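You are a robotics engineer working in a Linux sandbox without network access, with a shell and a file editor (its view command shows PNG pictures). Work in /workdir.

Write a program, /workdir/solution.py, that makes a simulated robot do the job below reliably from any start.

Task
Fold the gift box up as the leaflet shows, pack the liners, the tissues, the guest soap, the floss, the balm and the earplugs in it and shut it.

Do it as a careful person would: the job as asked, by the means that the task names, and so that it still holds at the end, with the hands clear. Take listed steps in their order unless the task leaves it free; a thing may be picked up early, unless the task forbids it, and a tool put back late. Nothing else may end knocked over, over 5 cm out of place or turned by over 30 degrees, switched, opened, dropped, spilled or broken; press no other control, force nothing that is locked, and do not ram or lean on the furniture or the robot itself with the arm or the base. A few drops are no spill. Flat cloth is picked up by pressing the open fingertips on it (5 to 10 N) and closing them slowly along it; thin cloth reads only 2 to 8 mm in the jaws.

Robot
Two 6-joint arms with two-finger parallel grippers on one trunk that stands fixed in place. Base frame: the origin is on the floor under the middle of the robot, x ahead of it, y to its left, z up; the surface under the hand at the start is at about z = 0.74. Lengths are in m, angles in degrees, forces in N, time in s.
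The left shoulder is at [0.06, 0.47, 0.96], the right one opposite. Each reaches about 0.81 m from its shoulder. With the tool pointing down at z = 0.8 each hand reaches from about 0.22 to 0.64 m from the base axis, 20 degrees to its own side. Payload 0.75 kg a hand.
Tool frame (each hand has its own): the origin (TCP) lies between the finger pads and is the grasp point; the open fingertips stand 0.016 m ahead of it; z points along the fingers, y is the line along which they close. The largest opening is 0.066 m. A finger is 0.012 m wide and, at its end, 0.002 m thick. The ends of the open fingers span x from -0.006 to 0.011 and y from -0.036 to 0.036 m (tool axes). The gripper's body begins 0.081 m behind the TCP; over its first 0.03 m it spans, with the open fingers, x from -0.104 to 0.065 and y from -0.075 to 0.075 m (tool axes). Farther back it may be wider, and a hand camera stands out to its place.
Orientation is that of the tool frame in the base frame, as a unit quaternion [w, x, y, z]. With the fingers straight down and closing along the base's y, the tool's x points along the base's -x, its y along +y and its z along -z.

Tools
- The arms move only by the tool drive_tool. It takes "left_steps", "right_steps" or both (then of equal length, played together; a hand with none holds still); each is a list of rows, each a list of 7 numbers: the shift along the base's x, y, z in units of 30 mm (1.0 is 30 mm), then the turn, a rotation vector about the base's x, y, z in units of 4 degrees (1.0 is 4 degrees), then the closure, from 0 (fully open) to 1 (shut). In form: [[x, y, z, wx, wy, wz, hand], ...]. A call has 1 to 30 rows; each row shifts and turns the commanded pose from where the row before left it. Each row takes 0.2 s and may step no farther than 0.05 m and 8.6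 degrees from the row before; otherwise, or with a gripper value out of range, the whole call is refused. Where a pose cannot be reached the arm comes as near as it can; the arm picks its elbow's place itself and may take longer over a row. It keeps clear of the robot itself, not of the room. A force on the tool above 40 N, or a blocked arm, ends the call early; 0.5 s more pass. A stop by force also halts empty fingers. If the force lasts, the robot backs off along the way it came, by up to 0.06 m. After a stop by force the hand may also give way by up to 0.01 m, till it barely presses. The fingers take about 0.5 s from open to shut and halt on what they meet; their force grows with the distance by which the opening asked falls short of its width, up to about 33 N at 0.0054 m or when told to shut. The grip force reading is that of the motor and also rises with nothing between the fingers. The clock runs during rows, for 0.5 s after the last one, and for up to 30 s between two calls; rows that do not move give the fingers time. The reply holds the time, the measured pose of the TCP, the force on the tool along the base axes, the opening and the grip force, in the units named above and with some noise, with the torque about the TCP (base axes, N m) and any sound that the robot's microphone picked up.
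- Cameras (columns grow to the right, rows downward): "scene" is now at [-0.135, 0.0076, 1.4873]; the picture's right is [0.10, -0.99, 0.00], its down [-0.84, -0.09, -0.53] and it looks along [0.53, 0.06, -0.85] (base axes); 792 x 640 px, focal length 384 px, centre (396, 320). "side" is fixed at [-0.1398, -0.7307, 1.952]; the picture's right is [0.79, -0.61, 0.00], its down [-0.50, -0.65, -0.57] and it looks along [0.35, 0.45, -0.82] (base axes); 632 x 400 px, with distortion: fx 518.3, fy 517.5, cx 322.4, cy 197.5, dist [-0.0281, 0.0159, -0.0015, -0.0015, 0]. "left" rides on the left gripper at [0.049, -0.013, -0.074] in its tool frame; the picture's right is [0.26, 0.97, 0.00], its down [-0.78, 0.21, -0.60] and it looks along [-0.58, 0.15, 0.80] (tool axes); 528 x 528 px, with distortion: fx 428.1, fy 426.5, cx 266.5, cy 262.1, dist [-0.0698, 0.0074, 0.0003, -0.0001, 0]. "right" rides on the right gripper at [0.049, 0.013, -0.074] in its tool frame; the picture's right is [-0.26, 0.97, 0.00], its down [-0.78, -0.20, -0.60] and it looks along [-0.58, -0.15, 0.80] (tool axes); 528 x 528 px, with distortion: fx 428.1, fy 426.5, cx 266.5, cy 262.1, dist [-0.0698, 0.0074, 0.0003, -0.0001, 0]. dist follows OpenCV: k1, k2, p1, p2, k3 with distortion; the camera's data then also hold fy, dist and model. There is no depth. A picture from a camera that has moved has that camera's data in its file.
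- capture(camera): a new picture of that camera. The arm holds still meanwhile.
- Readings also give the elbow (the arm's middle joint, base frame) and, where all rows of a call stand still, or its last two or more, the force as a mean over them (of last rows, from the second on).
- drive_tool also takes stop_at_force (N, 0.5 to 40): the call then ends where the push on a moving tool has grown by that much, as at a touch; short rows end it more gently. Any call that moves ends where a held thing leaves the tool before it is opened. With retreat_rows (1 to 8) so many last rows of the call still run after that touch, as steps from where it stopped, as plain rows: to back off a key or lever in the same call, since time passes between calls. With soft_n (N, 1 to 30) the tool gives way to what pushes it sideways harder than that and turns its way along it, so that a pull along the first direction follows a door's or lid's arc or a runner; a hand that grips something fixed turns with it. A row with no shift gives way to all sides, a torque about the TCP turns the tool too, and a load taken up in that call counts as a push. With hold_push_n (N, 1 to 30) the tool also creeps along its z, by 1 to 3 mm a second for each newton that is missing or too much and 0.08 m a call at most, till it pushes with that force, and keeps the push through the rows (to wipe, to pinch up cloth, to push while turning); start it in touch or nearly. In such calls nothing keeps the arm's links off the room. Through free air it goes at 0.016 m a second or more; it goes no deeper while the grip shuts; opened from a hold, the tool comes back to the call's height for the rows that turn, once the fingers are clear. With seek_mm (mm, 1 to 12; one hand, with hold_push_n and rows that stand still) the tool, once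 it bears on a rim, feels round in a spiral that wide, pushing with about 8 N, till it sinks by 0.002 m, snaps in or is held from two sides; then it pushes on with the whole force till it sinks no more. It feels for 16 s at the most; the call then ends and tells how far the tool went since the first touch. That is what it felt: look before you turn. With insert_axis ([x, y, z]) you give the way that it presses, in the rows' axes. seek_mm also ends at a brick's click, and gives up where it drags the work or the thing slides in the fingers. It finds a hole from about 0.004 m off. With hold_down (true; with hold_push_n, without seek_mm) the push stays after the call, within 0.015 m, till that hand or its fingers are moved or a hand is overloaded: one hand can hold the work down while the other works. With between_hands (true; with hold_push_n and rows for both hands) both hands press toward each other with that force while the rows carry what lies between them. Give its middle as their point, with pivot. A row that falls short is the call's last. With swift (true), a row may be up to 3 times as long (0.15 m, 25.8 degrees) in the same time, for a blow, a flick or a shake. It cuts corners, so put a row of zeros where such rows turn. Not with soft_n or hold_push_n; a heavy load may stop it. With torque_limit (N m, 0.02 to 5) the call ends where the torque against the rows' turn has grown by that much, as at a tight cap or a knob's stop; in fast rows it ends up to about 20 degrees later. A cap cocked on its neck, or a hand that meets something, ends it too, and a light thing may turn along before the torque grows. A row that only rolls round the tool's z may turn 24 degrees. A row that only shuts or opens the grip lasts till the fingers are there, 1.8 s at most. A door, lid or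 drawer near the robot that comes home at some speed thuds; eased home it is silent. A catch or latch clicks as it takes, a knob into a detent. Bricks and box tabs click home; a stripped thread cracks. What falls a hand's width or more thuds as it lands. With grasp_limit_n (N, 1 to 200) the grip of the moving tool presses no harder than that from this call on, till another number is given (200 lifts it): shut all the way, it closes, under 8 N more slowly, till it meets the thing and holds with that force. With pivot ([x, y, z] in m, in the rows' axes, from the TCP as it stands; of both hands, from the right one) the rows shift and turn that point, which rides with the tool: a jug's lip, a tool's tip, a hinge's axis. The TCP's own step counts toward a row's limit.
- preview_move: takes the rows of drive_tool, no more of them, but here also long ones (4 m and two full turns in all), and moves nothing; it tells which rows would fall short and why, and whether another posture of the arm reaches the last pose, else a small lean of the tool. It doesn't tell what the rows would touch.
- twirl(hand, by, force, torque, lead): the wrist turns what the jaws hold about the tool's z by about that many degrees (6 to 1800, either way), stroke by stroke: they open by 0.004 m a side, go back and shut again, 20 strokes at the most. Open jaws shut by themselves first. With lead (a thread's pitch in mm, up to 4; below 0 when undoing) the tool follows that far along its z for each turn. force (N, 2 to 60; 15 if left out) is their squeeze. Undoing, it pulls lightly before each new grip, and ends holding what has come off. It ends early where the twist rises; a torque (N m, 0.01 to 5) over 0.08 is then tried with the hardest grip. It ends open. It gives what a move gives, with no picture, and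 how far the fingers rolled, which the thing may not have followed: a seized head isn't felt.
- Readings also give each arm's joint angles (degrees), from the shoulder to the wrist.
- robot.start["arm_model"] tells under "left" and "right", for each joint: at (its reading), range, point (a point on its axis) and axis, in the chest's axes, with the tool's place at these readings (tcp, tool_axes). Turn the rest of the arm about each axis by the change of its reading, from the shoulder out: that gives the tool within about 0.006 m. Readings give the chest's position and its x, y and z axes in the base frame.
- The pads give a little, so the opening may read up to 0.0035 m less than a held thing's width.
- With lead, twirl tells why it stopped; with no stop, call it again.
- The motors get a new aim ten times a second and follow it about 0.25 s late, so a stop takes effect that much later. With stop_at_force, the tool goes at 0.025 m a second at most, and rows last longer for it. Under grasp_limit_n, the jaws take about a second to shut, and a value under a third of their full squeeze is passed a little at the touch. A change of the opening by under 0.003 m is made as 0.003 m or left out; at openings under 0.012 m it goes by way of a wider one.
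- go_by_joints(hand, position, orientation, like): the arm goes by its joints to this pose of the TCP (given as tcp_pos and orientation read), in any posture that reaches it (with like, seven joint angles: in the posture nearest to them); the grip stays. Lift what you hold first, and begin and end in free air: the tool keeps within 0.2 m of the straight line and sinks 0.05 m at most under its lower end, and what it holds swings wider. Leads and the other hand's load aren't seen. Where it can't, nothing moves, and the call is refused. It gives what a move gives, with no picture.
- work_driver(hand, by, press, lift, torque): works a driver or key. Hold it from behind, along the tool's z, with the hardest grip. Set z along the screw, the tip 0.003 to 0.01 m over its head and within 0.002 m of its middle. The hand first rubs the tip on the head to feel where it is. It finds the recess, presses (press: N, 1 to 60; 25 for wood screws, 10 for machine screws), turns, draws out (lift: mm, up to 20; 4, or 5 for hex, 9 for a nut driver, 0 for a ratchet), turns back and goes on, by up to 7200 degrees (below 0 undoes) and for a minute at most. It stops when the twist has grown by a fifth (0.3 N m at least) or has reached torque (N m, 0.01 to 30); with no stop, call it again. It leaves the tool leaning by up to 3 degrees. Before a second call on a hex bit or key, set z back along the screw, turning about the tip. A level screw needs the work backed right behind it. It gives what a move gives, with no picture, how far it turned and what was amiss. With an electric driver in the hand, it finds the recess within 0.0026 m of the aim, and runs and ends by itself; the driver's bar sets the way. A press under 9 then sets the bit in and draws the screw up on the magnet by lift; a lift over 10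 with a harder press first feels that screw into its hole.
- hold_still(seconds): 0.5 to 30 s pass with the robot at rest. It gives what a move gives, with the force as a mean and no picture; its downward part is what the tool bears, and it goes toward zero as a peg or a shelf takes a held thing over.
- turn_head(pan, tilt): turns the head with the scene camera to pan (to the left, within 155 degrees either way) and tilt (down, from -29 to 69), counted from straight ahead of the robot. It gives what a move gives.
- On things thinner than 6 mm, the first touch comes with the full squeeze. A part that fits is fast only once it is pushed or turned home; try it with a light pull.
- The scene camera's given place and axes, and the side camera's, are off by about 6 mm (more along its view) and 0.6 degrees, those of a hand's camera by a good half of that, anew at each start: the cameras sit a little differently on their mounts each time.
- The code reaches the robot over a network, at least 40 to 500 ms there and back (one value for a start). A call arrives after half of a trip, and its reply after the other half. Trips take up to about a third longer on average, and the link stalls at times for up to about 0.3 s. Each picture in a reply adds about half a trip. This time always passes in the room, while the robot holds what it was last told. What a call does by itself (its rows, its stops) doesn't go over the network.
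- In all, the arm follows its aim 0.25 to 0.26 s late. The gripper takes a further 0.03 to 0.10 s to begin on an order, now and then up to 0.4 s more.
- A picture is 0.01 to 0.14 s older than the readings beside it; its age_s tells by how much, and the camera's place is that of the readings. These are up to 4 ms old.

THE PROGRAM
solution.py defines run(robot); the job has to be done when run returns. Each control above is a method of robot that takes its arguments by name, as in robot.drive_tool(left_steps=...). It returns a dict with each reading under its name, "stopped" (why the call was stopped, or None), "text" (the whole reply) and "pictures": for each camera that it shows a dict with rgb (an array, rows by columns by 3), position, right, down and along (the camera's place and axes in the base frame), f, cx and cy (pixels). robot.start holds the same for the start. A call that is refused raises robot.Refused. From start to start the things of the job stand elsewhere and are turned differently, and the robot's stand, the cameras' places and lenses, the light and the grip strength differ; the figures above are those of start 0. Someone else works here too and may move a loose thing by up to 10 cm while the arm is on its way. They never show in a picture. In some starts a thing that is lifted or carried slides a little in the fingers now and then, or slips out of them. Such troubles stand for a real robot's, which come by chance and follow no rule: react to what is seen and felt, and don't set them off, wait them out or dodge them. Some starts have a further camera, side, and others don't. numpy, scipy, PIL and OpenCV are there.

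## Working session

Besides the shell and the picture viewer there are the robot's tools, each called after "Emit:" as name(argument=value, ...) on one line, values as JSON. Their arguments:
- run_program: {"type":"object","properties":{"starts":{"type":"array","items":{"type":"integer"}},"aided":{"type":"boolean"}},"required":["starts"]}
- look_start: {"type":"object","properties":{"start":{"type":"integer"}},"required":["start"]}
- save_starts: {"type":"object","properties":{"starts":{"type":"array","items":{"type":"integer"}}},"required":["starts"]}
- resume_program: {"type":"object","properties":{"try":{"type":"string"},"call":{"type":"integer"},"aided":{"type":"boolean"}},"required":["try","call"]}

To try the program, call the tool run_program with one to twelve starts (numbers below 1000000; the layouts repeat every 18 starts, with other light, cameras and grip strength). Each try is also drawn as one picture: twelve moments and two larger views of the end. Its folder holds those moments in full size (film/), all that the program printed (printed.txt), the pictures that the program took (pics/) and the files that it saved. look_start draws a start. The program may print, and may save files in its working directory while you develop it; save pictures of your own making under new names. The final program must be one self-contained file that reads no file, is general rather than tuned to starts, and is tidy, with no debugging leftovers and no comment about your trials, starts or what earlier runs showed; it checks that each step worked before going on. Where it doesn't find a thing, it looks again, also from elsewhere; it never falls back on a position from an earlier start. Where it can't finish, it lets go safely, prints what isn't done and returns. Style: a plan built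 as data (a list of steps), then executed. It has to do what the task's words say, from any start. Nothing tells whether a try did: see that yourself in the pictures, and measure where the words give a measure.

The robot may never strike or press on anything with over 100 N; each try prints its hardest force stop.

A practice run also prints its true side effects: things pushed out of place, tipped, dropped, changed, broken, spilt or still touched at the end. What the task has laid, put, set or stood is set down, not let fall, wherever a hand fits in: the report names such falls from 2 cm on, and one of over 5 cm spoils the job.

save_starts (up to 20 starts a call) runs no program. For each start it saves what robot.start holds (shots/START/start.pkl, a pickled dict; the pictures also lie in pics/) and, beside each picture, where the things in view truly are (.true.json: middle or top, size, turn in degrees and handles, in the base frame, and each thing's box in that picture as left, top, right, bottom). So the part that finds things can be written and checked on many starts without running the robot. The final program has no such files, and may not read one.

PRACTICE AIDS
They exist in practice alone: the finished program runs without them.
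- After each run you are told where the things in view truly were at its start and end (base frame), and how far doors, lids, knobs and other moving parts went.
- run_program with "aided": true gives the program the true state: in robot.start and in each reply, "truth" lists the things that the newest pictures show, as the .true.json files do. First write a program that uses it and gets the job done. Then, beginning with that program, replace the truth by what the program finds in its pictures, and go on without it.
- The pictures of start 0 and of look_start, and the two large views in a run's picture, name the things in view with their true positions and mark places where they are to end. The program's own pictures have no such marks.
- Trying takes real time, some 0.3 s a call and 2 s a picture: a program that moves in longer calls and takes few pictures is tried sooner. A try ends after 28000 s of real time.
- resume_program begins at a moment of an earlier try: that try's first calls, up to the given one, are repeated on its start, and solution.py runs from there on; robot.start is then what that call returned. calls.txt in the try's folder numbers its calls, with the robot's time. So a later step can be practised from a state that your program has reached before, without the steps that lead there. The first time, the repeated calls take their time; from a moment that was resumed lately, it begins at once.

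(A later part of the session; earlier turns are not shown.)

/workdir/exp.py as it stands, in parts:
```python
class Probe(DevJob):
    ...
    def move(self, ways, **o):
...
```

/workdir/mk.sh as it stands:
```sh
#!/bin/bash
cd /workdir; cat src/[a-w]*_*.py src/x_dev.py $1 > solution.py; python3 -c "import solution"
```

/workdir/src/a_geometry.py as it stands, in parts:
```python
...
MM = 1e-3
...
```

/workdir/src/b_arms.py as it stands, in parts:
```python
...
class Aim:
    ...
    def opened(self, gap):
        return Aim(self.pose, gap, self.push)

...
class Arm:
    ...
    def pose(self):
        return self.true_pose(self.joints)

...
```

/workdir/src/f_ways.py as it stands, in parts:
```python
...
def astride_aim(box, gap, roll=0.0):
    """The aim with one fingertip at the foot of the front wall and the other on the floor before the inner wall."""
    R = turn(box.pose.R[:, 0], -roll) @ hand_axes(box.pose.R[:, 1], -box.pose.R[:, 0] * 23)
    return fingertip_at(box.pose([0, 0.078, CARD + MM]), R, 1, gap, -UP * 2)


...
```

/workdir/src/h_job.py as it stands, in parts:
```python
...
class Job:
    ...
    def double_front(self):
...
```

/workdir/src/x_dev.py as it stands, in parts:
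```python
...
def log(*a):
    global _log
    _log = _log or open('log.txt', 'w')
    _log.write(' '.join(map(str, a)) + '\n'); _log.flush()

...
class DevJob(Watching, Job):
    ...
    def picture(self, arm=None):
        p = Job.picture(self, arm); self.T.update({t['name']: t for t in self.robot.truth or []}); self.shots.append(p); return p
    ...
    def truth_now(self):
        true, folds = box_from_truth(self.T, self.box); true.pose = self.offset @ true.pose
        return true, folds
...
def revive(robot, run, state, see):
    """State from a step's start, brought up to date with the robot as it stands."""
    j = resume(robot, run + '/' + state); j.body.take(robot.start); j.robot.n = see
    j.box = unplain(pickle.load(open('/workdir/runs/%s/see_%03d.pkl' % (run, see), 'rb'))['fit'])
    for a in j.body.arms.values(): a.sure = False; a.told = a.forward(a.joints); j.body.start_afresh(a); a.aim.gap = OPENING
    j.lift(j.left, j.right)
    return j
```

```bash
cd /workdir && cat probe.py > exp.py; cat >> exp.py <<'EOF'
class P2(Probe):
    def b(self, tag):
        self.T = {}; self.picture(); b, f = self.truth_now(); arm = self.left; I = lambda v: np.round(v).astype(int)
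        w = self.T.get('gift box')
        log('  ~%s #%d e%s F%s g%.1f' % (tag, self.robot.n, I((arm.pose.p - arm.aim.pose.p) / MM), I(arm.force), arm.gap / MM), I((b.pose.p - self.box.pose.p)[:2] / MM), *['%s %.1f' % (n, f[n]) for n in ('front', 'rim', 'inner', 'front ear+', 'front ear-') if n in f], 'sum %.1f' % (f['front'] + f['rim'] + f['inner']), 'z', w and w['centre'][2], 'clicks', self.body.clicks)
    def squeeze_walls(self):
        arm = self.left
        for stage in range(8):
            gap = arm.gap
            if stage:
                self.move({arm: [arm.aim.opened(gap + 0.003)] * 2 + [astride_aim(self.box, gap + 0.003)] * 2})
                self.b('open')
            rolls = np.linspace(0, 8 if gap > 0.02 else 4, 5)
            DevJob.move(self, {arm: [astride_aim(self.box, max(gap - 0.003 * k, 0.009), roll).opened(0) for k, roll in enumerate(rolls)]}, grasp_limit_n=200)
            self.b('shut')
            if arm.gap < 0.0095: break
        for roll in (0, -4, -8):
            if self.body.clicks: return
            DevJob.move(self, {arm: [astride_aim(self.box, 0.009, roll).opened(0)] * 3}); self.b('roll%d' % roll)
        for limit in (20, 12, 6):
            if self.body.clicks: return
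            DevJob.move(self, {arm: [astride_aim(self.box, 0.009, 0).opened(0)] * 4}, grasp_limit_n=limit); self.b('limit%d' % limit)
def run(robot):
    j = revive(robot, '105_start45', 's11', 208); j.__class__ = P2
    j.double_front(); j.b('end')
EOF
./mk.sh exp.py
```

```text
(no output)
```

Emit:
resume_program(try="105_start45", call=208, aided=true)

```text
start 45: the program ran to its end; ended at 640 s after 36 calls; force stops 0; side effects: none; picture: runs/107_start45/film.png
truly, at the start (base frame, m): gift box middle [0.34, -0.287, 0.741], turned -166.0 degrees; liners middle [0.429, 0.174, 0.757], turned -105.0 degrees; gift box inside top [0.34, -0.289, 0.743], turned -166.0 degrees; tissues middle [0.333, 0.118, 0.757], turned -101.0 degrees; guest soap middle [0.353, 0.194, 0.754], turned -109.0 degrees; floss middle [0.389, 0.023, 0.752], turned 160.0 degrees; balm middle [0.409, 0.098, 0.753], turned 175.0 degrees; earplugs middle [0.313, 0.043, 0.756], turned -103.0 degrees; goods tray middle [0.371, 0.108, 0.746], turned 165.0 degrees; gift box inner wall middle [0.301, -0.134, 0.741], turned to -0.0 degrees (shut 90.0, open 0.0); gift box wall top middle [0.308, -0.161, 0.741], turned to -0.0 degrees (shut 90.0, open 0.0); gift box front wall middle [0.315, -0.188, 0.741], turned to -0.0 degrees (shut 90.0, open 0.0); gift box left front ear middle [0.437, -0.157, 0.741], turned to -0.0 degrees (shut 90.0, open 0.0); gift box left side middle [0.463, -0.256, 0.741], turned to 0.0 degrees (shut 90.0, open 0.0); gift box leaflet middle [0.639, -0.009, 0.873], turned -82.0 degrees; gift box right side middle [0.217, -0.318, 0.741], turned to 0.0 degrees (shut 90.0, open 0.0)
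truly, at the end (base frame, m): gift box middle [0.34, -0.151, 0.741], turned 170.0 degrees; liners middle [0.427, 0.177, 0.757], turned -105.0 degrees; gift box inside top [0.339, -0.153, 0.743], turned 170.0 degrees; tissues middle [0.332, 0.122, 0.757], turned -101.0 degrees; guest soap middle [0.352, 0.198, 0.754], turned -109.0 degrees; floss middle [0.387, 0.026, 0.752], turned 160.0 degrees; balm middle [0.407, 0.102, 0.753], turned 175.0 degrees; earplugs middle [0.311, 0.047, 0.756], turned -103.0 degrees; gift box left back ear middle [0.399, -0.237, 0.766], turned to 88.9 degrees (shut 90.0, open 0.0); gift box wall top middle [0.352, -0.079, 0.792], turned to 80.9 degrees (shut 90.0, open 0.0); gift box right front ear middle [0.281, -0.066, 0.767], turned to 89.6 degrees (shut 90.0, open 0.0); gift box left lid wing middle [0.419, -0.37, 0.742], turned to 0.5 degrees (shut 90.0, open 0.0); gift box front wall middle [0.353, -0.076, 0.767], turned to 89.5 degrees (shut 90.0, open 0.0); gift box inner wall middle [0.352, -0.083, 0.768], turned to 98.2 degrees (shut 90.0, open 0.0); gift box back wall middle [0.322, -0.251, 0.742], turned to 0.0 degrees (shut 90.0, open 0.0); gift box left side middle [0.439, -0.169, 0.767], turned to 90.0 degrees (shut 90.0, open 0.0)
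truly, parts that move: gift box inner wall turns from 90 (shut) to 0 (open) degrees: -0 at the start, -0 to 109.4 on the way, 98.2 at the end; gift box wall top turns from 90 (shut) to 0 (open) degrees: -0 at the start, -0 to 97.4 on the way, 80.9 at the end; gift box front wall turns from 90 (shut) to 0 (open) degrees: -0 at the start, -0 to 90.5 on the way, 89.5 at the end; gift box left front ear turns from 90 (shut) to 0 (open) degrees: -0 at the start, -0 to 90 on the way, 89.6 at the end; gift box left side turns from 90 (shut) to 0 (open) degrees: 0 at the start, 0 to 90 on the way, 90 at the end; gift box right side turns from 90 (shut) to 0 (open) degrees: 0 at the start, 0 to 90 on the way, 90 at the end; gift box left back ear turns from 90 (shut) to 0 (open) degrees: 88.9 at the start, 88.9 to 88.9 on the way, 88.9 at the end; gift box right front ear turns from 90 (shut) to 0 (open) degrees: 87.9 at the start, 87.9 to 90 on the way, 89.6 at the end
```

```bash
cd /workdir; cat $(ls -d runs/* | tail -1)/log.txt | cut -c1-200
```

```text
    ~lock #215 e[ 0  2 -1] F[-5 11  6] g55 [2 0] 0 front 50 rim 92 inner 4 fe+ 89 fe- 88 
    ~lock #218 e[-3  1  0] F[-10  25  13] g35 [5 1] 0 front 88 rim 97 inner 50 fe+ 90 fe- 90 
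  ~shut #220 e[ 0  3 -1] F[  4 -14  -4] g19.8 [ 7 -1] front 88.7 rim 81.4 inner 85.2 front ear+ 89.5 front ear- 89.5 sum 255.3 z 0.741 clicks 0
  ~open #222 e[1 2 0] F[-7 24  8] g22.7 [ 7 -1] front 88.7 rim 86.1 inner 78.0 front ear+ 89.5 front ear- 89.5 sum 252.8 z 0.741 clicks 0
  ~shut #224 e[2 1 0] F[  7 -17  -3] g8.6 [ 8 -1] front 89.9 rim 70.7 inner 109.4 front ear+ 89.6 front ear- 89.6 sum 270.0 z 0.741 clicks 0
  ~roll0 #226 e[1 2 0] F[-7 23  8] g8.3 [ 7 -1] front 89.9 rim 76.3 inner 104.0 front ear+ 89.6 front ear- 89.6 sum 270.2 z 0.741 clicks 0
  ~roll-4 #228 e[2 2 1] F[-9 27  8] g8.6 [ 8 -1] front 90.5 rim 78.6 inner 101.8 front ear+ 90.0 front ear- 90.0 sum 270.9 z 0.741 clicks 0
  ~roll-8 #230 e[2 3 1] F[-7 24  7] g9.0 [ 8 -1] front 90.5 rim 79.0 inner 101.4 front ear+ 89.9 front ear- 89.9 sum 270.9 z 0.741 clicks 0
  ~limit20 #232 e[1 2 0] F[  9 -22  -6] g8.3 [ 8 -1] front 89.7 rim 78.8 inner 101.7 front ear+ 89.6 front ear- 89.6 sum 270.2 z 0.741 clicks 0
  ~limit12 #234 e[1 3 0] F[ 3 -7 -7] g8.6 [ 8 -1] front 89.7 rim 78.9 inner 101.5 front ear+ 89.6 front ear- 89.6 sum 270.1 z 0.741 clicks 0
  ~limit6 #236 e[1 3 0] F[  8 -17  -7] g9.0 [7 0] front 89.7 rim 78.9 inner 101.4 front ear+ 89.6 front ear- 89.6 sum 270.0 z 0.741 clicks 0
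   #237 drive_tool: heard: click, click
  see #243 t639 q0.91 337,-153,-11  front 89 rim 85(81!) inner 96 side+ 91 side- 90 fe- 96(90!)
  ~end #244 e[0 2 1] F[  8 -17   1] g65.9 [0 0] front 89.5 rim 80.9 inner 98.2 front ear- 89.6 sum 268.6 z 0.741 clicks 2
```

```bash
cd /workdir && wc -l src/*.py && cat src/h_job.py
```

```text
   111 src/a_geometry.py
   255 src/b_arms.py
   137 src/c_box.py
   220 src/d_sight.py
   211 src/dd_fit.py
   105 src/e_hands.py
   269 src/f_ways.py
   121 src/g_goods.py
   478 src/h_job.py
    62 src/i_plan.py
   166 src/x_dev.py
  2135 total

# ------------------------------------------------------------------ the job

CLEAR = TABLE + 0.11        # a TCP this high passes over the walls
BRISK = {'step': 0.042, 'swing': 8.0}
TRIES = 3
LOCKED = {'front': 89.5, 'rim': 81, 'inner': 98, 'front ear+': 89.6, 'front ear-': 89.6}


class Job:
    """What is known of the things on the table, and the work on them."""

    def __init__(self, robot):
        self.body = Body(robot)
        self.robot, self.left, self.right = robot, self.body.left, self.body.right
        self.box = self.tray = None
        self.scene_error = Pose()       # the scene camera's true pose in its given frame
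        self.greys = {}                 # each camera's colour cast
        self.goods = {}                 # where they were just seen
        self.packed = set()
        self.taken_at = None            # the grip on the good that is being carried
        self.attempt = 0                # how often the step in hand has been tried before

    @property
    def locked(self):
        return self.body.clicks >= 2 and self.box.folds['front'] > 83

    # ---- looking

    def picture(self, arm=None):
        """A picture of a hand's camera, or else of the scene camera, with the camera's true pose."""
        name = arm.name if arm else 'scene'
        picture = Picture(self.robot.capture(camera=name)['pictures'][name], self.greys.get(name, (1, 1, 1)))
        if arm:
            picture.arm, picture.joints = arm, arm.refined(arm.joints, picture.given @ arm.drawn_mount.inverse())
        picture.pose = picture.believed = arm.true_pose(picture.joints) @ arm.mount() if arm else picture.given @ self.scene_error
        return picture

    def look_round(self, search, least, thing):
        """Turns the head till a search finds its thing. Gives the thing's pose and the picture."""
        for pan, tilt in ((-5, 55), (-25, 55), (15, 50)):
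            self.body.take(self.robot.turn_head(pan=pan, tilt=tilt))
            picture = self.picture()
            pose, match = search(picture)
            if match > least:
                return pose, picture
        raise Trouble(f'the {thing} is not to be seen')

    def survey(self):
        """Finds the flat box, and learns from views of it how the arms and the cameras truly stand."""
        arms, views, fingers = [self.right, self.left], [], {}
        parks = {arm: Pose((0.33, 0.42 * arm.side, 1.02), DOWN) for arm in arms}
        for arm in arms:
            self.body.send_to(arm, parks[arm])
        blank = first = self.look_round(search_blank, 0.6, 'flat box')[0]
        for arm in arms:
            own = []
            for aim in itertools.islice(survey_aims(arm, blank, own), 14):
                self.move({arm: arm.way_to(aim, TABLE) + [aim] * 2})
                picture = self.picture(arm)
                matches, miss = match_flat(picture, blank, (60, 45, 30, 20, 12, 6, 3, 2)[4 * (len(own) > 1):])
                if miss < 0.4:
                    own.append(picture)
                    views.append((picture, matches))
                    blank = calibrate(arms, views, blank, fingers)
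            self.move({arm: arm.way_to(Aim(parks[arm], OPENING), CLEAR)})
            if len(own) < 5:
                raise Trouble(f'the {arm.name} camera does not make out the box')
            fingers[arm] = (own[0], match_fingers(arm, own))
            self.greys[arm.name] = np.median([picture.table_colour(blank) for picture in own], 0)
        blank = calibrate(arms, views, blank, fingers)
        last, scene = self.look_round(search_blank, 0.6, 'flat box')
        if max(np.divide(first.gap(last), (0.009, 4))) > 1 or match_flat(scene, blank, (9, 6, 3, 2))[1] > 0.5:
            raise Trouble('the box was moved')
        self.scene_error, self.greys['scene'] = scene.given.inverse() @ scene.pose, scene.table_colour(blank)
        self.tray = self.look_round(search_tray, 0.45, 'tray')[0]
        self.box = Box(blank)

    def see(self, expected=None):
        """Lifts the hands off and looks at the box from its front and its back, if need be again from farther off.
        expected has, for each crease that was worked on, its least, likeliest and greatest angle."""
        self.lift(self.left, self.right)
        self.goods, open_lid = {}, 15 < self.box.folds['back'] < 75
        for swing, distance in ((0, 0.36), (15, 0.45)):
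            ways = {}
            for arm, heading in ((self.left, -68 - swing), (self.right, 112 - swing)):
                target = self.box.pose([0, -0.12, 0.05] if open_lid and arm is self.right else [0, 0.01, 0.02])
                ways[arm] = arm.way_to(viewing_aim(arm, target, heading, distance), self.height(arm))
            ways[self.left][:0] = [self.left.aim] * (len(ways[self.right]) - 1)     # it waits till the right hand has left
            self.move({arm: way + way[-1:] for arm, way in ways.items()}, **BRISK)
            pictures = [self.picture(), self.picture(self.left), self.picture(self.right)]
            fit = self.make_out(pictures, expected or {})
            if fit.share > 0.7:
                self.box = fit.box
                return self.follow_tray(pictures[0])
        raise Trouble('the box is not to be made out')

    def make_out(self, pictures, expected):
        return make_out(self.box.changed(LOCKED) if self.locked else self.box, pictures, expected, LOCKED if self.locked else ())

    def follow_tray(self, picture):
        tray, match = search_tray(picture)
        if match > 0.55 and (tray.gap(self.tray)[0] > 0.012 or abs(wrap(yaw_of(tray) - yaw_of(self.tray), 180)) > 7):
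            self.tray = tray

    def find_goods(self, wanted):
        """Finds the goods, wherever they have got to, looking from further places till the wanted one shows."""
        arm = self.left
        for target, heading in ((self.tray.p, -25), (self.box.pose.p, -60), ((self.tray.p + self.box.pose.p) / 2, -40)):
            aim = viewing_aim(arm, target, heading, 0.36, 15)
            self.move({arm: arm.way_to(aim, CLEAR) + [aim]}, **BRISK)
            pictures = [self.picture(), self.picture(arm)]
            found = {name: find_good(good, pictures) for name, good in GOODS.items()}
            fit = fit_box(self.box, pictures[:1], {})
            if fit.share < 0.65:
                self.see()
            elif fit.box.pose.gap(self.box.pose)[0] > 2 * MM or fit.box.pose.gap(self.box.pose)[1] > 1:
                self.box = Box(fit.box.pose, self.box.folds)
            self.follow_tray(pictures[0])
            self.goods = {name: pose for name, (pose, match) in found.items() if match > 0.42}
            self.packed = self.packed - set(self.goods) | {name for name, pose in self.goods.items() if lies_inside(self.box, pose)}
            if wanted in self.goods:
                return
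        raise Trouble(f'the {wanted} is not to be seen')

    def moved_since(self, name):
        """From close by: the slight motion that takes a good from where it was seen to where it lies."""
        seen = self.goods[name]
        pose, match = find_good(GOODS[name], [self.picture(self.left)], seen.p)
        twist = 0 if name == 'balm' else wrap(yaw_of(pose) - yaw_of(seen), 90 if name == 'floss' else 180)
        if match > 0.55 and seen.gap(pose)[0] < 0.012 and abs(twist) < 15:
            return about(seen.p, UP, twist).shifted(pose.p - seen.p)
        return None

    # ---- moving

    def move(self, ways, **options):
        self.body.move(ways, **options)

    @staticmethod
    def check_followed(arm, limit, trouble):
        if np.linalg.norm(arm.pose.p - arm.aim.pose.p) > limit:
            raise Trouble(trouble)

    def other(self, arm):
        return self.left if arm is self.right else self.right

    def height(self, arm):
        """How high a TCP has to be to pass over the box. Only the right hand goes beyond its back wall."""
        points = self.box.raised_points()
        if arm is self.left:
            points = points[points[:, 1] > self.box.pose.p[1] - 0.11]
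        return max(CLEAR, points[:, 2].max(initial=0) + 0.045)

    def lift(self, *arms):
        """Takes hands straight up, clear of the box, and makes sure where they are told to be."""
        ways = {}
        for arm in arms:
            aim = arm.aim.pushing((0, 0, 0))
            if aim.pose.p[2] < self.height(arm) - 0.005:
                ways[arm] = [(aim.shifted(UP * 0.01), 0.005), aim.shifted(UP * max(0.011, self.height(arm) - aim.pose.p[2]))]
        if ways:
            self.move(ways)
        for arm in arms:
            if not arm.sure:
                with contextlib.suppress(self.robot.Refused):
                    self.body.send_to(arm, arm.forward(arm.joints).shifted(UP * 0.015))

    def aside(self, arm):
        self.move({arm: arm.way_to(Aim(Pose((0.33, self.box.pose.p[1] + 0.44 * arm.side, TABLE + 0.2), DOWN), 0.04), self.height(arm))}, **BRISK)

    def press(self, arm, aim, force, height=CLEAR):
        self.move({arm: arm.way_to(aim, height) + [(aim.shifted(UP * 0.01), 0.02), (aim, 0.004), aim.shifted(-UP * MM).pushing(-UP * force)]}, **BRISK)

    def hold(self, arm, spots, way, boxes=(), force=18):
        """Presses the box down at one of the spots, out of the way that the other hand will go."""
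        card = np.vstack([box.raised_points() for box in (self.box, *boxes)])
        self.press(arm, holding_aim(arm, [(self.box.pose([x * MM, y * MM, CARD]), gap * MM) for x, y, gap in spots], way, card), force)

    def pinch(self, arm, grip, force=0.0):
        """Closes the fingers on a wall and bears down on it."""
        shut = grip.opened(0)
        self.move({arm: arm.way_to(grip, self.height(arm)) + [(grip, 0.015)] + [shut] * 4 + [shut.pushing(-UP * force)]}, grasp_limit_n=200, **BRISK)

    def unpinch(self, arm, gap=0.032):
        aim = arm.aim.pushing((0, 0, 0))
        self.move({arm: [aim] + [aim.opened(gap)] * 3 + [aim.opened(gap).shifted(UP * 0.05)]})

    def against(self, worker, way, **options):
        """Moves one hand while the other, which holds the box, pushes against it."""
        holder = self.other(worker)
        rest = holder.aim.pushing(holder.aim.push * UP)
        counter = [rest.pushing(rest.push - 0.7 * aim_of(leg).push * [1, 1, 0]) for leg in way]
        self.move({worker: way, holder: counter}, **options)

    def approach(self, arm, way, height=None):
        self.move({arm: arm.way_to(aim_of(way[0]), height or self.height(arm))}, **BRISK)

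    def work(self, arm, way, height=CLEAR, **options):
        self.approach(arm, way, height)
        self.against(arm, way, **options)

    def bring(self, x, y, yaw=0, upright=0):
        """Slides the box over the table to where the next fold is within reach, unless it is there.
        Taking it by a side also straightens that side, which is done for each that leans at less than upright."""
        goal = on_table(x, y, yaw)
        for attempt in range(TRIES + 2):
            distance, angle = self.box.pose.gap(goal)
            standing = {s: self.box.folds['side' + SIGN[s]] - 2 * s for s in SIGN
                        if self.box.folds['side' + SIGN[s]] > 60 and self.box.pose([s * HALF_WIDTH, 0, 0])[0] > DECK_FRONT + 0.065}
            leaning = attempt < 2 and min(standing.values(), default=90) < upright
            if distance < 0.011 + 0.002 * attempt and angle < 4 + attempt and not leaning:
                return
            if attempt > TRIES:
                raise Trouble('the box does not slide')
            if standing:
                self.carry(goal, min(standing, key=standing.get))
            else:
                self.drag(goal)
            self.see()

    def drag(self, goal):
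        """Turns and slides the flat box with a fingertip on each end."""
        ways = {}
        for arm, along in ((self.left, 0.15), (self.right, -0.17)):
            spot = rot_z(np.clip(-yaw_of(self.box.pose) / 2, -25, 25)) @ [0, along, CARD]
            start, end = self.box.pose(spot), goal(spot)
            R = reaching_axes(arm, max(start, end, key=lambda point: np.linalg.norm(point - arm.shoulder)), 6)
            self.press(arm, fingertip_at(start, R), 8)
            heading = unit(end - start)
            force = 12 - 4 * heading @ unit((start - arm.shoulder) * [1, 1, 0])     # an arm that draws in bears down less
            ways[arm] = [fingertip_at(self.box.pose.toward(goal, share)(spot) - UP * MM, R, push=min(60 * share, 7) * heading - force * UP)
                         for share in (0.05, 0.1, 0.4, 0.7, 1.0, 1.0)]
        self.move(ways, step=0.01)
        self.box = Box(goal, self.box.folds)

    def carry(self, goal, s):
        """Slides the box by one of its sides."""
        arm = self.right
        self.aside(self.left)
        self.pinch(arm, side_grip(self.box, arm, s, 0, -10))
        self.move({arm: [Aim(goal @ self.box.pose.inverse() @ arm.aim.pose, 0, unit(goal.p - self.box.pose.p))] * 2}, step=0.012)
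        self.unpinch(arm, 0.018)
        self.box = Box(goal, self.box.folds)

    def beside_tray(self, room, nearest):
        """The y of a box that has so much room toward the tray."""
        return min(nearest, self.tray(block_points(TRAY_SIZE, 1))[:, 1].min() - room)

    # ---- folding

    def pry_side(self):
        self.bring(0.329, -0.23)
        arm, across = self.right, self.box.pose.R[:, 0]
        touch, flick = pry_ways(self.box, 12 + 2 * self.attempt)
        self.hold(self.left, [(-10, 62, 60), (-40, 102, 60)], touch + flick)
        self.work(arm, touch)
        for way in (flick[:2], flick):
            miss = across * (across @ (arm.pose.p - flick[0].pose.p))
            self.against(arm, [aim.shifted(miss) for aim in way])
        self.see({'side+': (0, 12, 40)})

    def fold_side(self, s):
        self.bring(0.372 - 0.043 * s, -0.23)
        way = side_way(self.box, s)
        self.hold(self.left, [(-s * 40, 102, 60), (-s * 55, 158, 60)], way)
        self.work(self.right, way)
        splayed = (-45, -20 - 8 * s, 5)     # the floor bends the ears outward
        self.see({'side' + SIGN[s]: (0, 90, 102), 'front ear' + SIGN[s]: splayed, 'back ear' + SIGN[s]: splayed})

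    def fold_ear(self, end, s):
        self.bring(0.373 - 0.008 * s, -0.222)
        name = end + ' ear' + SIGN[s]
        fold = ear_way(self.box, self.right, end, s) if self.box.folds[name] < 58 else []
        squeeze = squeeze_way(self.box, end, s)
        self.hold(self.left, [(0, 55, 60), (-s * 30, 102, 60)] if end == 'back' else [(-s * 55, 158, 60), (-s * 72, 165, 35)], fold + squeeze)
        if fold:
            self.work(self.right, fold)
        self.work(self.right, squeeze, TABLE + 0.08, grasp_limit_n=15)
        self.see({name: (-40, 88, 125), 'side' + SIGN[s]: (55, 83, 97)})

    def tip_against(self, name, spots, grip, peak):
        """Bends a flat panel up by holding it down and tipping the rest of the box."""
        crease = Crease(self.box, name)
        up, down = tilt_ways(self.box, name, grip, peak)
        boxes = [Box(about(crease.origin, crease.axis, -angle) @ self.box.pose, {**self.box.folds, name: angle}) for angle in span(0, peak, 22)]
        self.hold(self.left, spots, up, boxes)
        self.work(self.right, up, grasp_limit_n=200)
        self.lift(self.left)
        self.aside(self.left)
        self.move({self.right: down})
        self.see({name: (0, 0.45 * peak, 45), 'side+': (70, 86, 95)})

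    def raise_side(self):
        self.bring(0.415, -0.23)
        self.tip_against('side-', [(-130, 45, 30), (-130, 100, 20)], side_grip(self.box, self.right, 1, -0.02, -10), 44)

    def raise_front(self):
        self.bring(0.365, -0.225)
        self.tip_against('front', [(0, 106, 24)], side_grip(self.box, self.right, 1, -0.01, -45), 64)

    def curl_top(self):
        way = curl_way(self.box)
        self.aside(self.left)
        self.approach(self.right, way)
        self.move({self.right: way})
        self.see({'front': (5, 20, 45), 'rim': (0, 56, 85)})

    def hold_for_lock(self):
        self.bring(0.33, max(self.beside_tray(0.145, -0.137), -0.156), -10, upright=83)
        pose = self.box.pose
        self.press(self.right, fingertip_at(pose([0, -0.045, CARD]), hand_axes(pose.R[:, 0], -pose.R[:, 1] * 28), gap=0.04), 14)

    def double_front(self):
        self.hold_for_lock()
        left, right, self.body.clicks = self.left, self.right, 0
        lean, up, down = lock_ways(self.box)
        self.work(left, lean, self.height(left))
        self.check_followed(left, 0.009, 'the wall top catches on a finger')
        rest = right.aim.pushing(right.aim.push * UP)
        self.move({left: up + down, right: [rest] * len(up) + [rest.pushing(-UP * force) for force in (11, 7, 3)]}, grasp_limit_n=8)
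        if left.gap < 0.038:
            self.squeeze_walls()
        loose = left.aim.opened(left.gap + 0.008)
        self.move({left: [loose] * 4 + [loose.opened(left.gap + 0.02), loose.opened(left.gap + 0.02).shifted(UP * 0.07)]}, grasp_limit_n=200)
        self.see({'front': (10, 90, 95), 'rim': (40, 82, 110), 'inner': (0, 97, 115), 'side+': (70, 90, 95), 'side-': (70, 90, 95)})

    def press_tabs(self):
        pose = self.box.pose
        self.press(self.left, fingertip_at(pose([0, 0.07, 0.054]), hand_axes(pose.R[:, 0], -pose.R[:, 0] * 20)), 20 + 4 * self.attempt)
        self.see({'front': (10, 90, 95), 'rim': (40, 82, 110), 'inner': (0, 97, 115)})

    def squeeze_walls(self):
        """Works the inner wall's tabs over the floor to their slots. The pads cling to the card, so it goes by stages."""
        arm = self.left
        for stage in range(8):
            gap = arm.gap
            if stage:
                self.move({arm: [arm.aim.opened(gap + 0.003)] * 2 + [astride_aim(self.box, gap + 0.003)] * 2})
            rolls = np.linspace(0, 8 if gap > 0.02 else 4, 5)
            self.move({arm: [astride_aim(self.box, max(gap - 0.003 * k, 0.009), roll).opened(0) for k, roll in enumerate(rolls)]}, grasp_limit_n=200)
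            if arm.gap < 0.012 and gap - arm.gap < 0.002:
                break

    def bring_for_lid(self):
        self.bring(0.397, self.beside_tray(0.113, -0.13))

    def raise_back(self):
        self.bring_for_lid()
        left, right = self.left, self.right
        tip, take, held, swing = raise_ways(self.box, side_grip(self.box, left, -1, -0.02, 30))
        self.move({left: left.way_to(aim_of(tip[0]), CLEAR) + tip, right: right.way_to(take[0], CLEAR)}, grasp_limit_n=200)
        self.take_card(take)
        self.move({left: held, right: swing})
        self.move({left: [left.aim.pushing(-UP * 8 - self.box.pose.R[:, 0] * 4)] * 2})
        self.unpinch(left)
        self.see({'back': (0, 30, 55), 'lid': (-5, 10, 30)})

    def take_card(self, way):
        self.move({self.right: way}, grasp_limit_n=200)
        if self.right.gap < 0.8 * MM:
            raise Trouble('the card is not between the fingers')

    def fold_wing(self, s):
        self.bring_for_lid()
        name, slope = 'wing' + SIGN[s], np.clip(self.box.slope, 29, 36)
        standing = self.box.folds[name] > 58
        take, roll = ([], []) if standing else wing_ways(self.box, s, slope)
        enter, squeeze = wing_squeeze_ways(self.box if standing else self.box.sloped(slope).changed({name: 68}), s)
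        self.hold(self.left, [(0, -20, 60), (0, 10, 60)], take + roll + enter + squeeze, force=25)
        if not standing:
            self.approach(self.right, take)
            self.take_card(take)
            self.move({self.right: roll})
        self.move({self.right: self.right.way_to(enter[0], self.height(self.right) if standing else TABLE) + enter}, **BRISK)
        self.against(self.right, squeeze)
        self.see({name: (0, 93, 112), 'back': (5, 26, 45), 'lid': (-5, 8, 25)})

    def fold_flap(self):
        self.bring_for_lid()
        take, swing = flap_ways(self.box)
        self.pinch(self.left, side_grip(self.box, self.left, -1, 0.005, 35), 8)
        self.approach(self.right, take)
        self.take_card(take)
        self.move({self.right: swing})
        self.unpinch(self.left)
        self.see({'flap': (-20, 70, 95), 'back': (0, 18, 40), 'lid': (-5, 6, 25)})

    # ---- packing

    def pack(self, name):
        arm = self.left
        self.bring(0.325, self.beside_tray(0.1, -0.11))
        if name not in self.goods:
            self.aside(self.right)
            self.find_goods(name)
        if name in self.packed:
            return
        take, put = self.go_over(name)
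        shut = take.opened(0)
        self.move({arm: [take.backed(0.05), take.backed(0.035), (take, 0.012), take] + [shut] * 6}, grasp_limit_n=18)
        self.taken_at = take
        self.check_grip(name)
        self.move({arm: [(shut.shifted(UP * 0.02), 0.01)] + arm.way_to(put.opened(0), TABLE + 0.095)})
        self.check_grip(name)
        self.set_down(put)
        self.find_goods(name)

    def go_over(self, name):
        """Brings the left hand over a good, following it if it is moved. Gives the aims that take it and set it down."""
        arm = self.left
        for _ in range(TRIES):
            others = [pose(block_points(GOODS[other].size)) for other, pose in self.goods.items() if other != name]
            limit = max(0.52, self.tray(block_points(TRAY_SIZE, 1))[:, 0].max() + 0.02)
            take, put = carrying_aims(arm, name, self.goods[name], free_place(self.box, name, others), np.vstack([self.box.raised_points(), *others]), limit)
            hover = take.backed(0.06).opened(OPENING)
            self.move({arm: arm.way_to(hover, hover.pose.p[2] + 0.02) + [hover] * 2})
            motion = self.moved_since(name)
            if motion:
                return Aim(motion @ take.pose, take.gap), put
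            self.find_goods(name)
        raise Trouble(f'the {name} does not show from close by')

    def check_grip(self, name):
        if self.left.gap < 0.012:
            raise Trouble(f'the {name} is not in the fingers')

    def set_down(self, aim):
        arm = self.left
        shut, loose = aim.opened(0), aim.opened(min(arm.gap + 0.008, OPENING))
        self.move({arm: [(shut.shifted(UP * 0.01), 0.015), (shut.pushing(-UP * 2), 0.005), shut.pushing(-UP * 2)]})
        self.taken_at = None
        self.move({arm: [loose] * 4 + [(loose.backed(0.03), 0.01), loose.backed(0.07)]}, grasp_limit_n=200)

    def shut(self):
        if self.goods:
            self.see()
        left, right, grip = self.left, self.right, front_grip(self.box)
        self.pinch(left, grip, 6)
        lift, pinch, lower, free = shut_ways(self.box)
        self.approach(right, lift)
        self.move({right: lift})
        self.move({right: pinch})
        forward = self.box.pose.R[:, 1]
        self.move({left: [grip.opened(0)] + [grip] * 3 + [grip.shifted(UP * 0.04 + forward * 0.005), grip.shifted(UP * 0.08 + forward * 0.28)]})
        for way in (lower[:6], lower[6:9], lower[9:14], lower[14:]):
            self.move({right: way})
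            self.check_followed(right, 0.014, 'the lid catches on the walls')
        self.move({right: free})
        self.see({'back': (10, 89, 95), 'lid': (0, 90, 98), 'flap': (30, 88, 100), 'wing+': (0, 90, 100), 'wing-': (0, 90, 100)})

    def let_go(self):
        """Sets a carried good down where it was taken, opens the hands and draws them back."""
        for arm in self.body.arms.values():
            self.body.start_afresh(arm)
        if self.taken_at and self.left.gap > 0.012:
            take, self.taken_at = self.taken_at, None
            self.move({self.left: self.left.way_to(take.opened(0), TABLE + 0.095)})
            self.set_down(take)
        self.taken_at = None
        for arm in self.body.arms.values():
            if self.box and arm.aim.pose.p[2] < self.height(arm):
                loose = arm.aim.opened(min(arm.gap + 0.02, OPENING))
                self.move({arm: [loose] * 3 + [(loose.backed(0.05), 0.01)]}, grasp_limit_n=200)
        if self.box:
            self.lift(self.left, self.right)
            self.move({arm: [arm.aim.shifted([0, 0.06 * arm.side, 0.02])] for arm in self.body.arms.values()})

    def recover(self):
        """After a mishap: lets go and looks at everything afresh. Tells whether the work can go on."""
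        for _ in range(TRIES):
            with contextlib.suppress(Trouble, self.robot.Refused):
                self.let_go()
                if self.box:
                    self.see({name: (min(angle, 0) - 20, angle, 125) for name, angle in self.box.folds.items()
                              if name != 'floor' and not (self.locked and name in LOCKED)})
                return True
        return False
```

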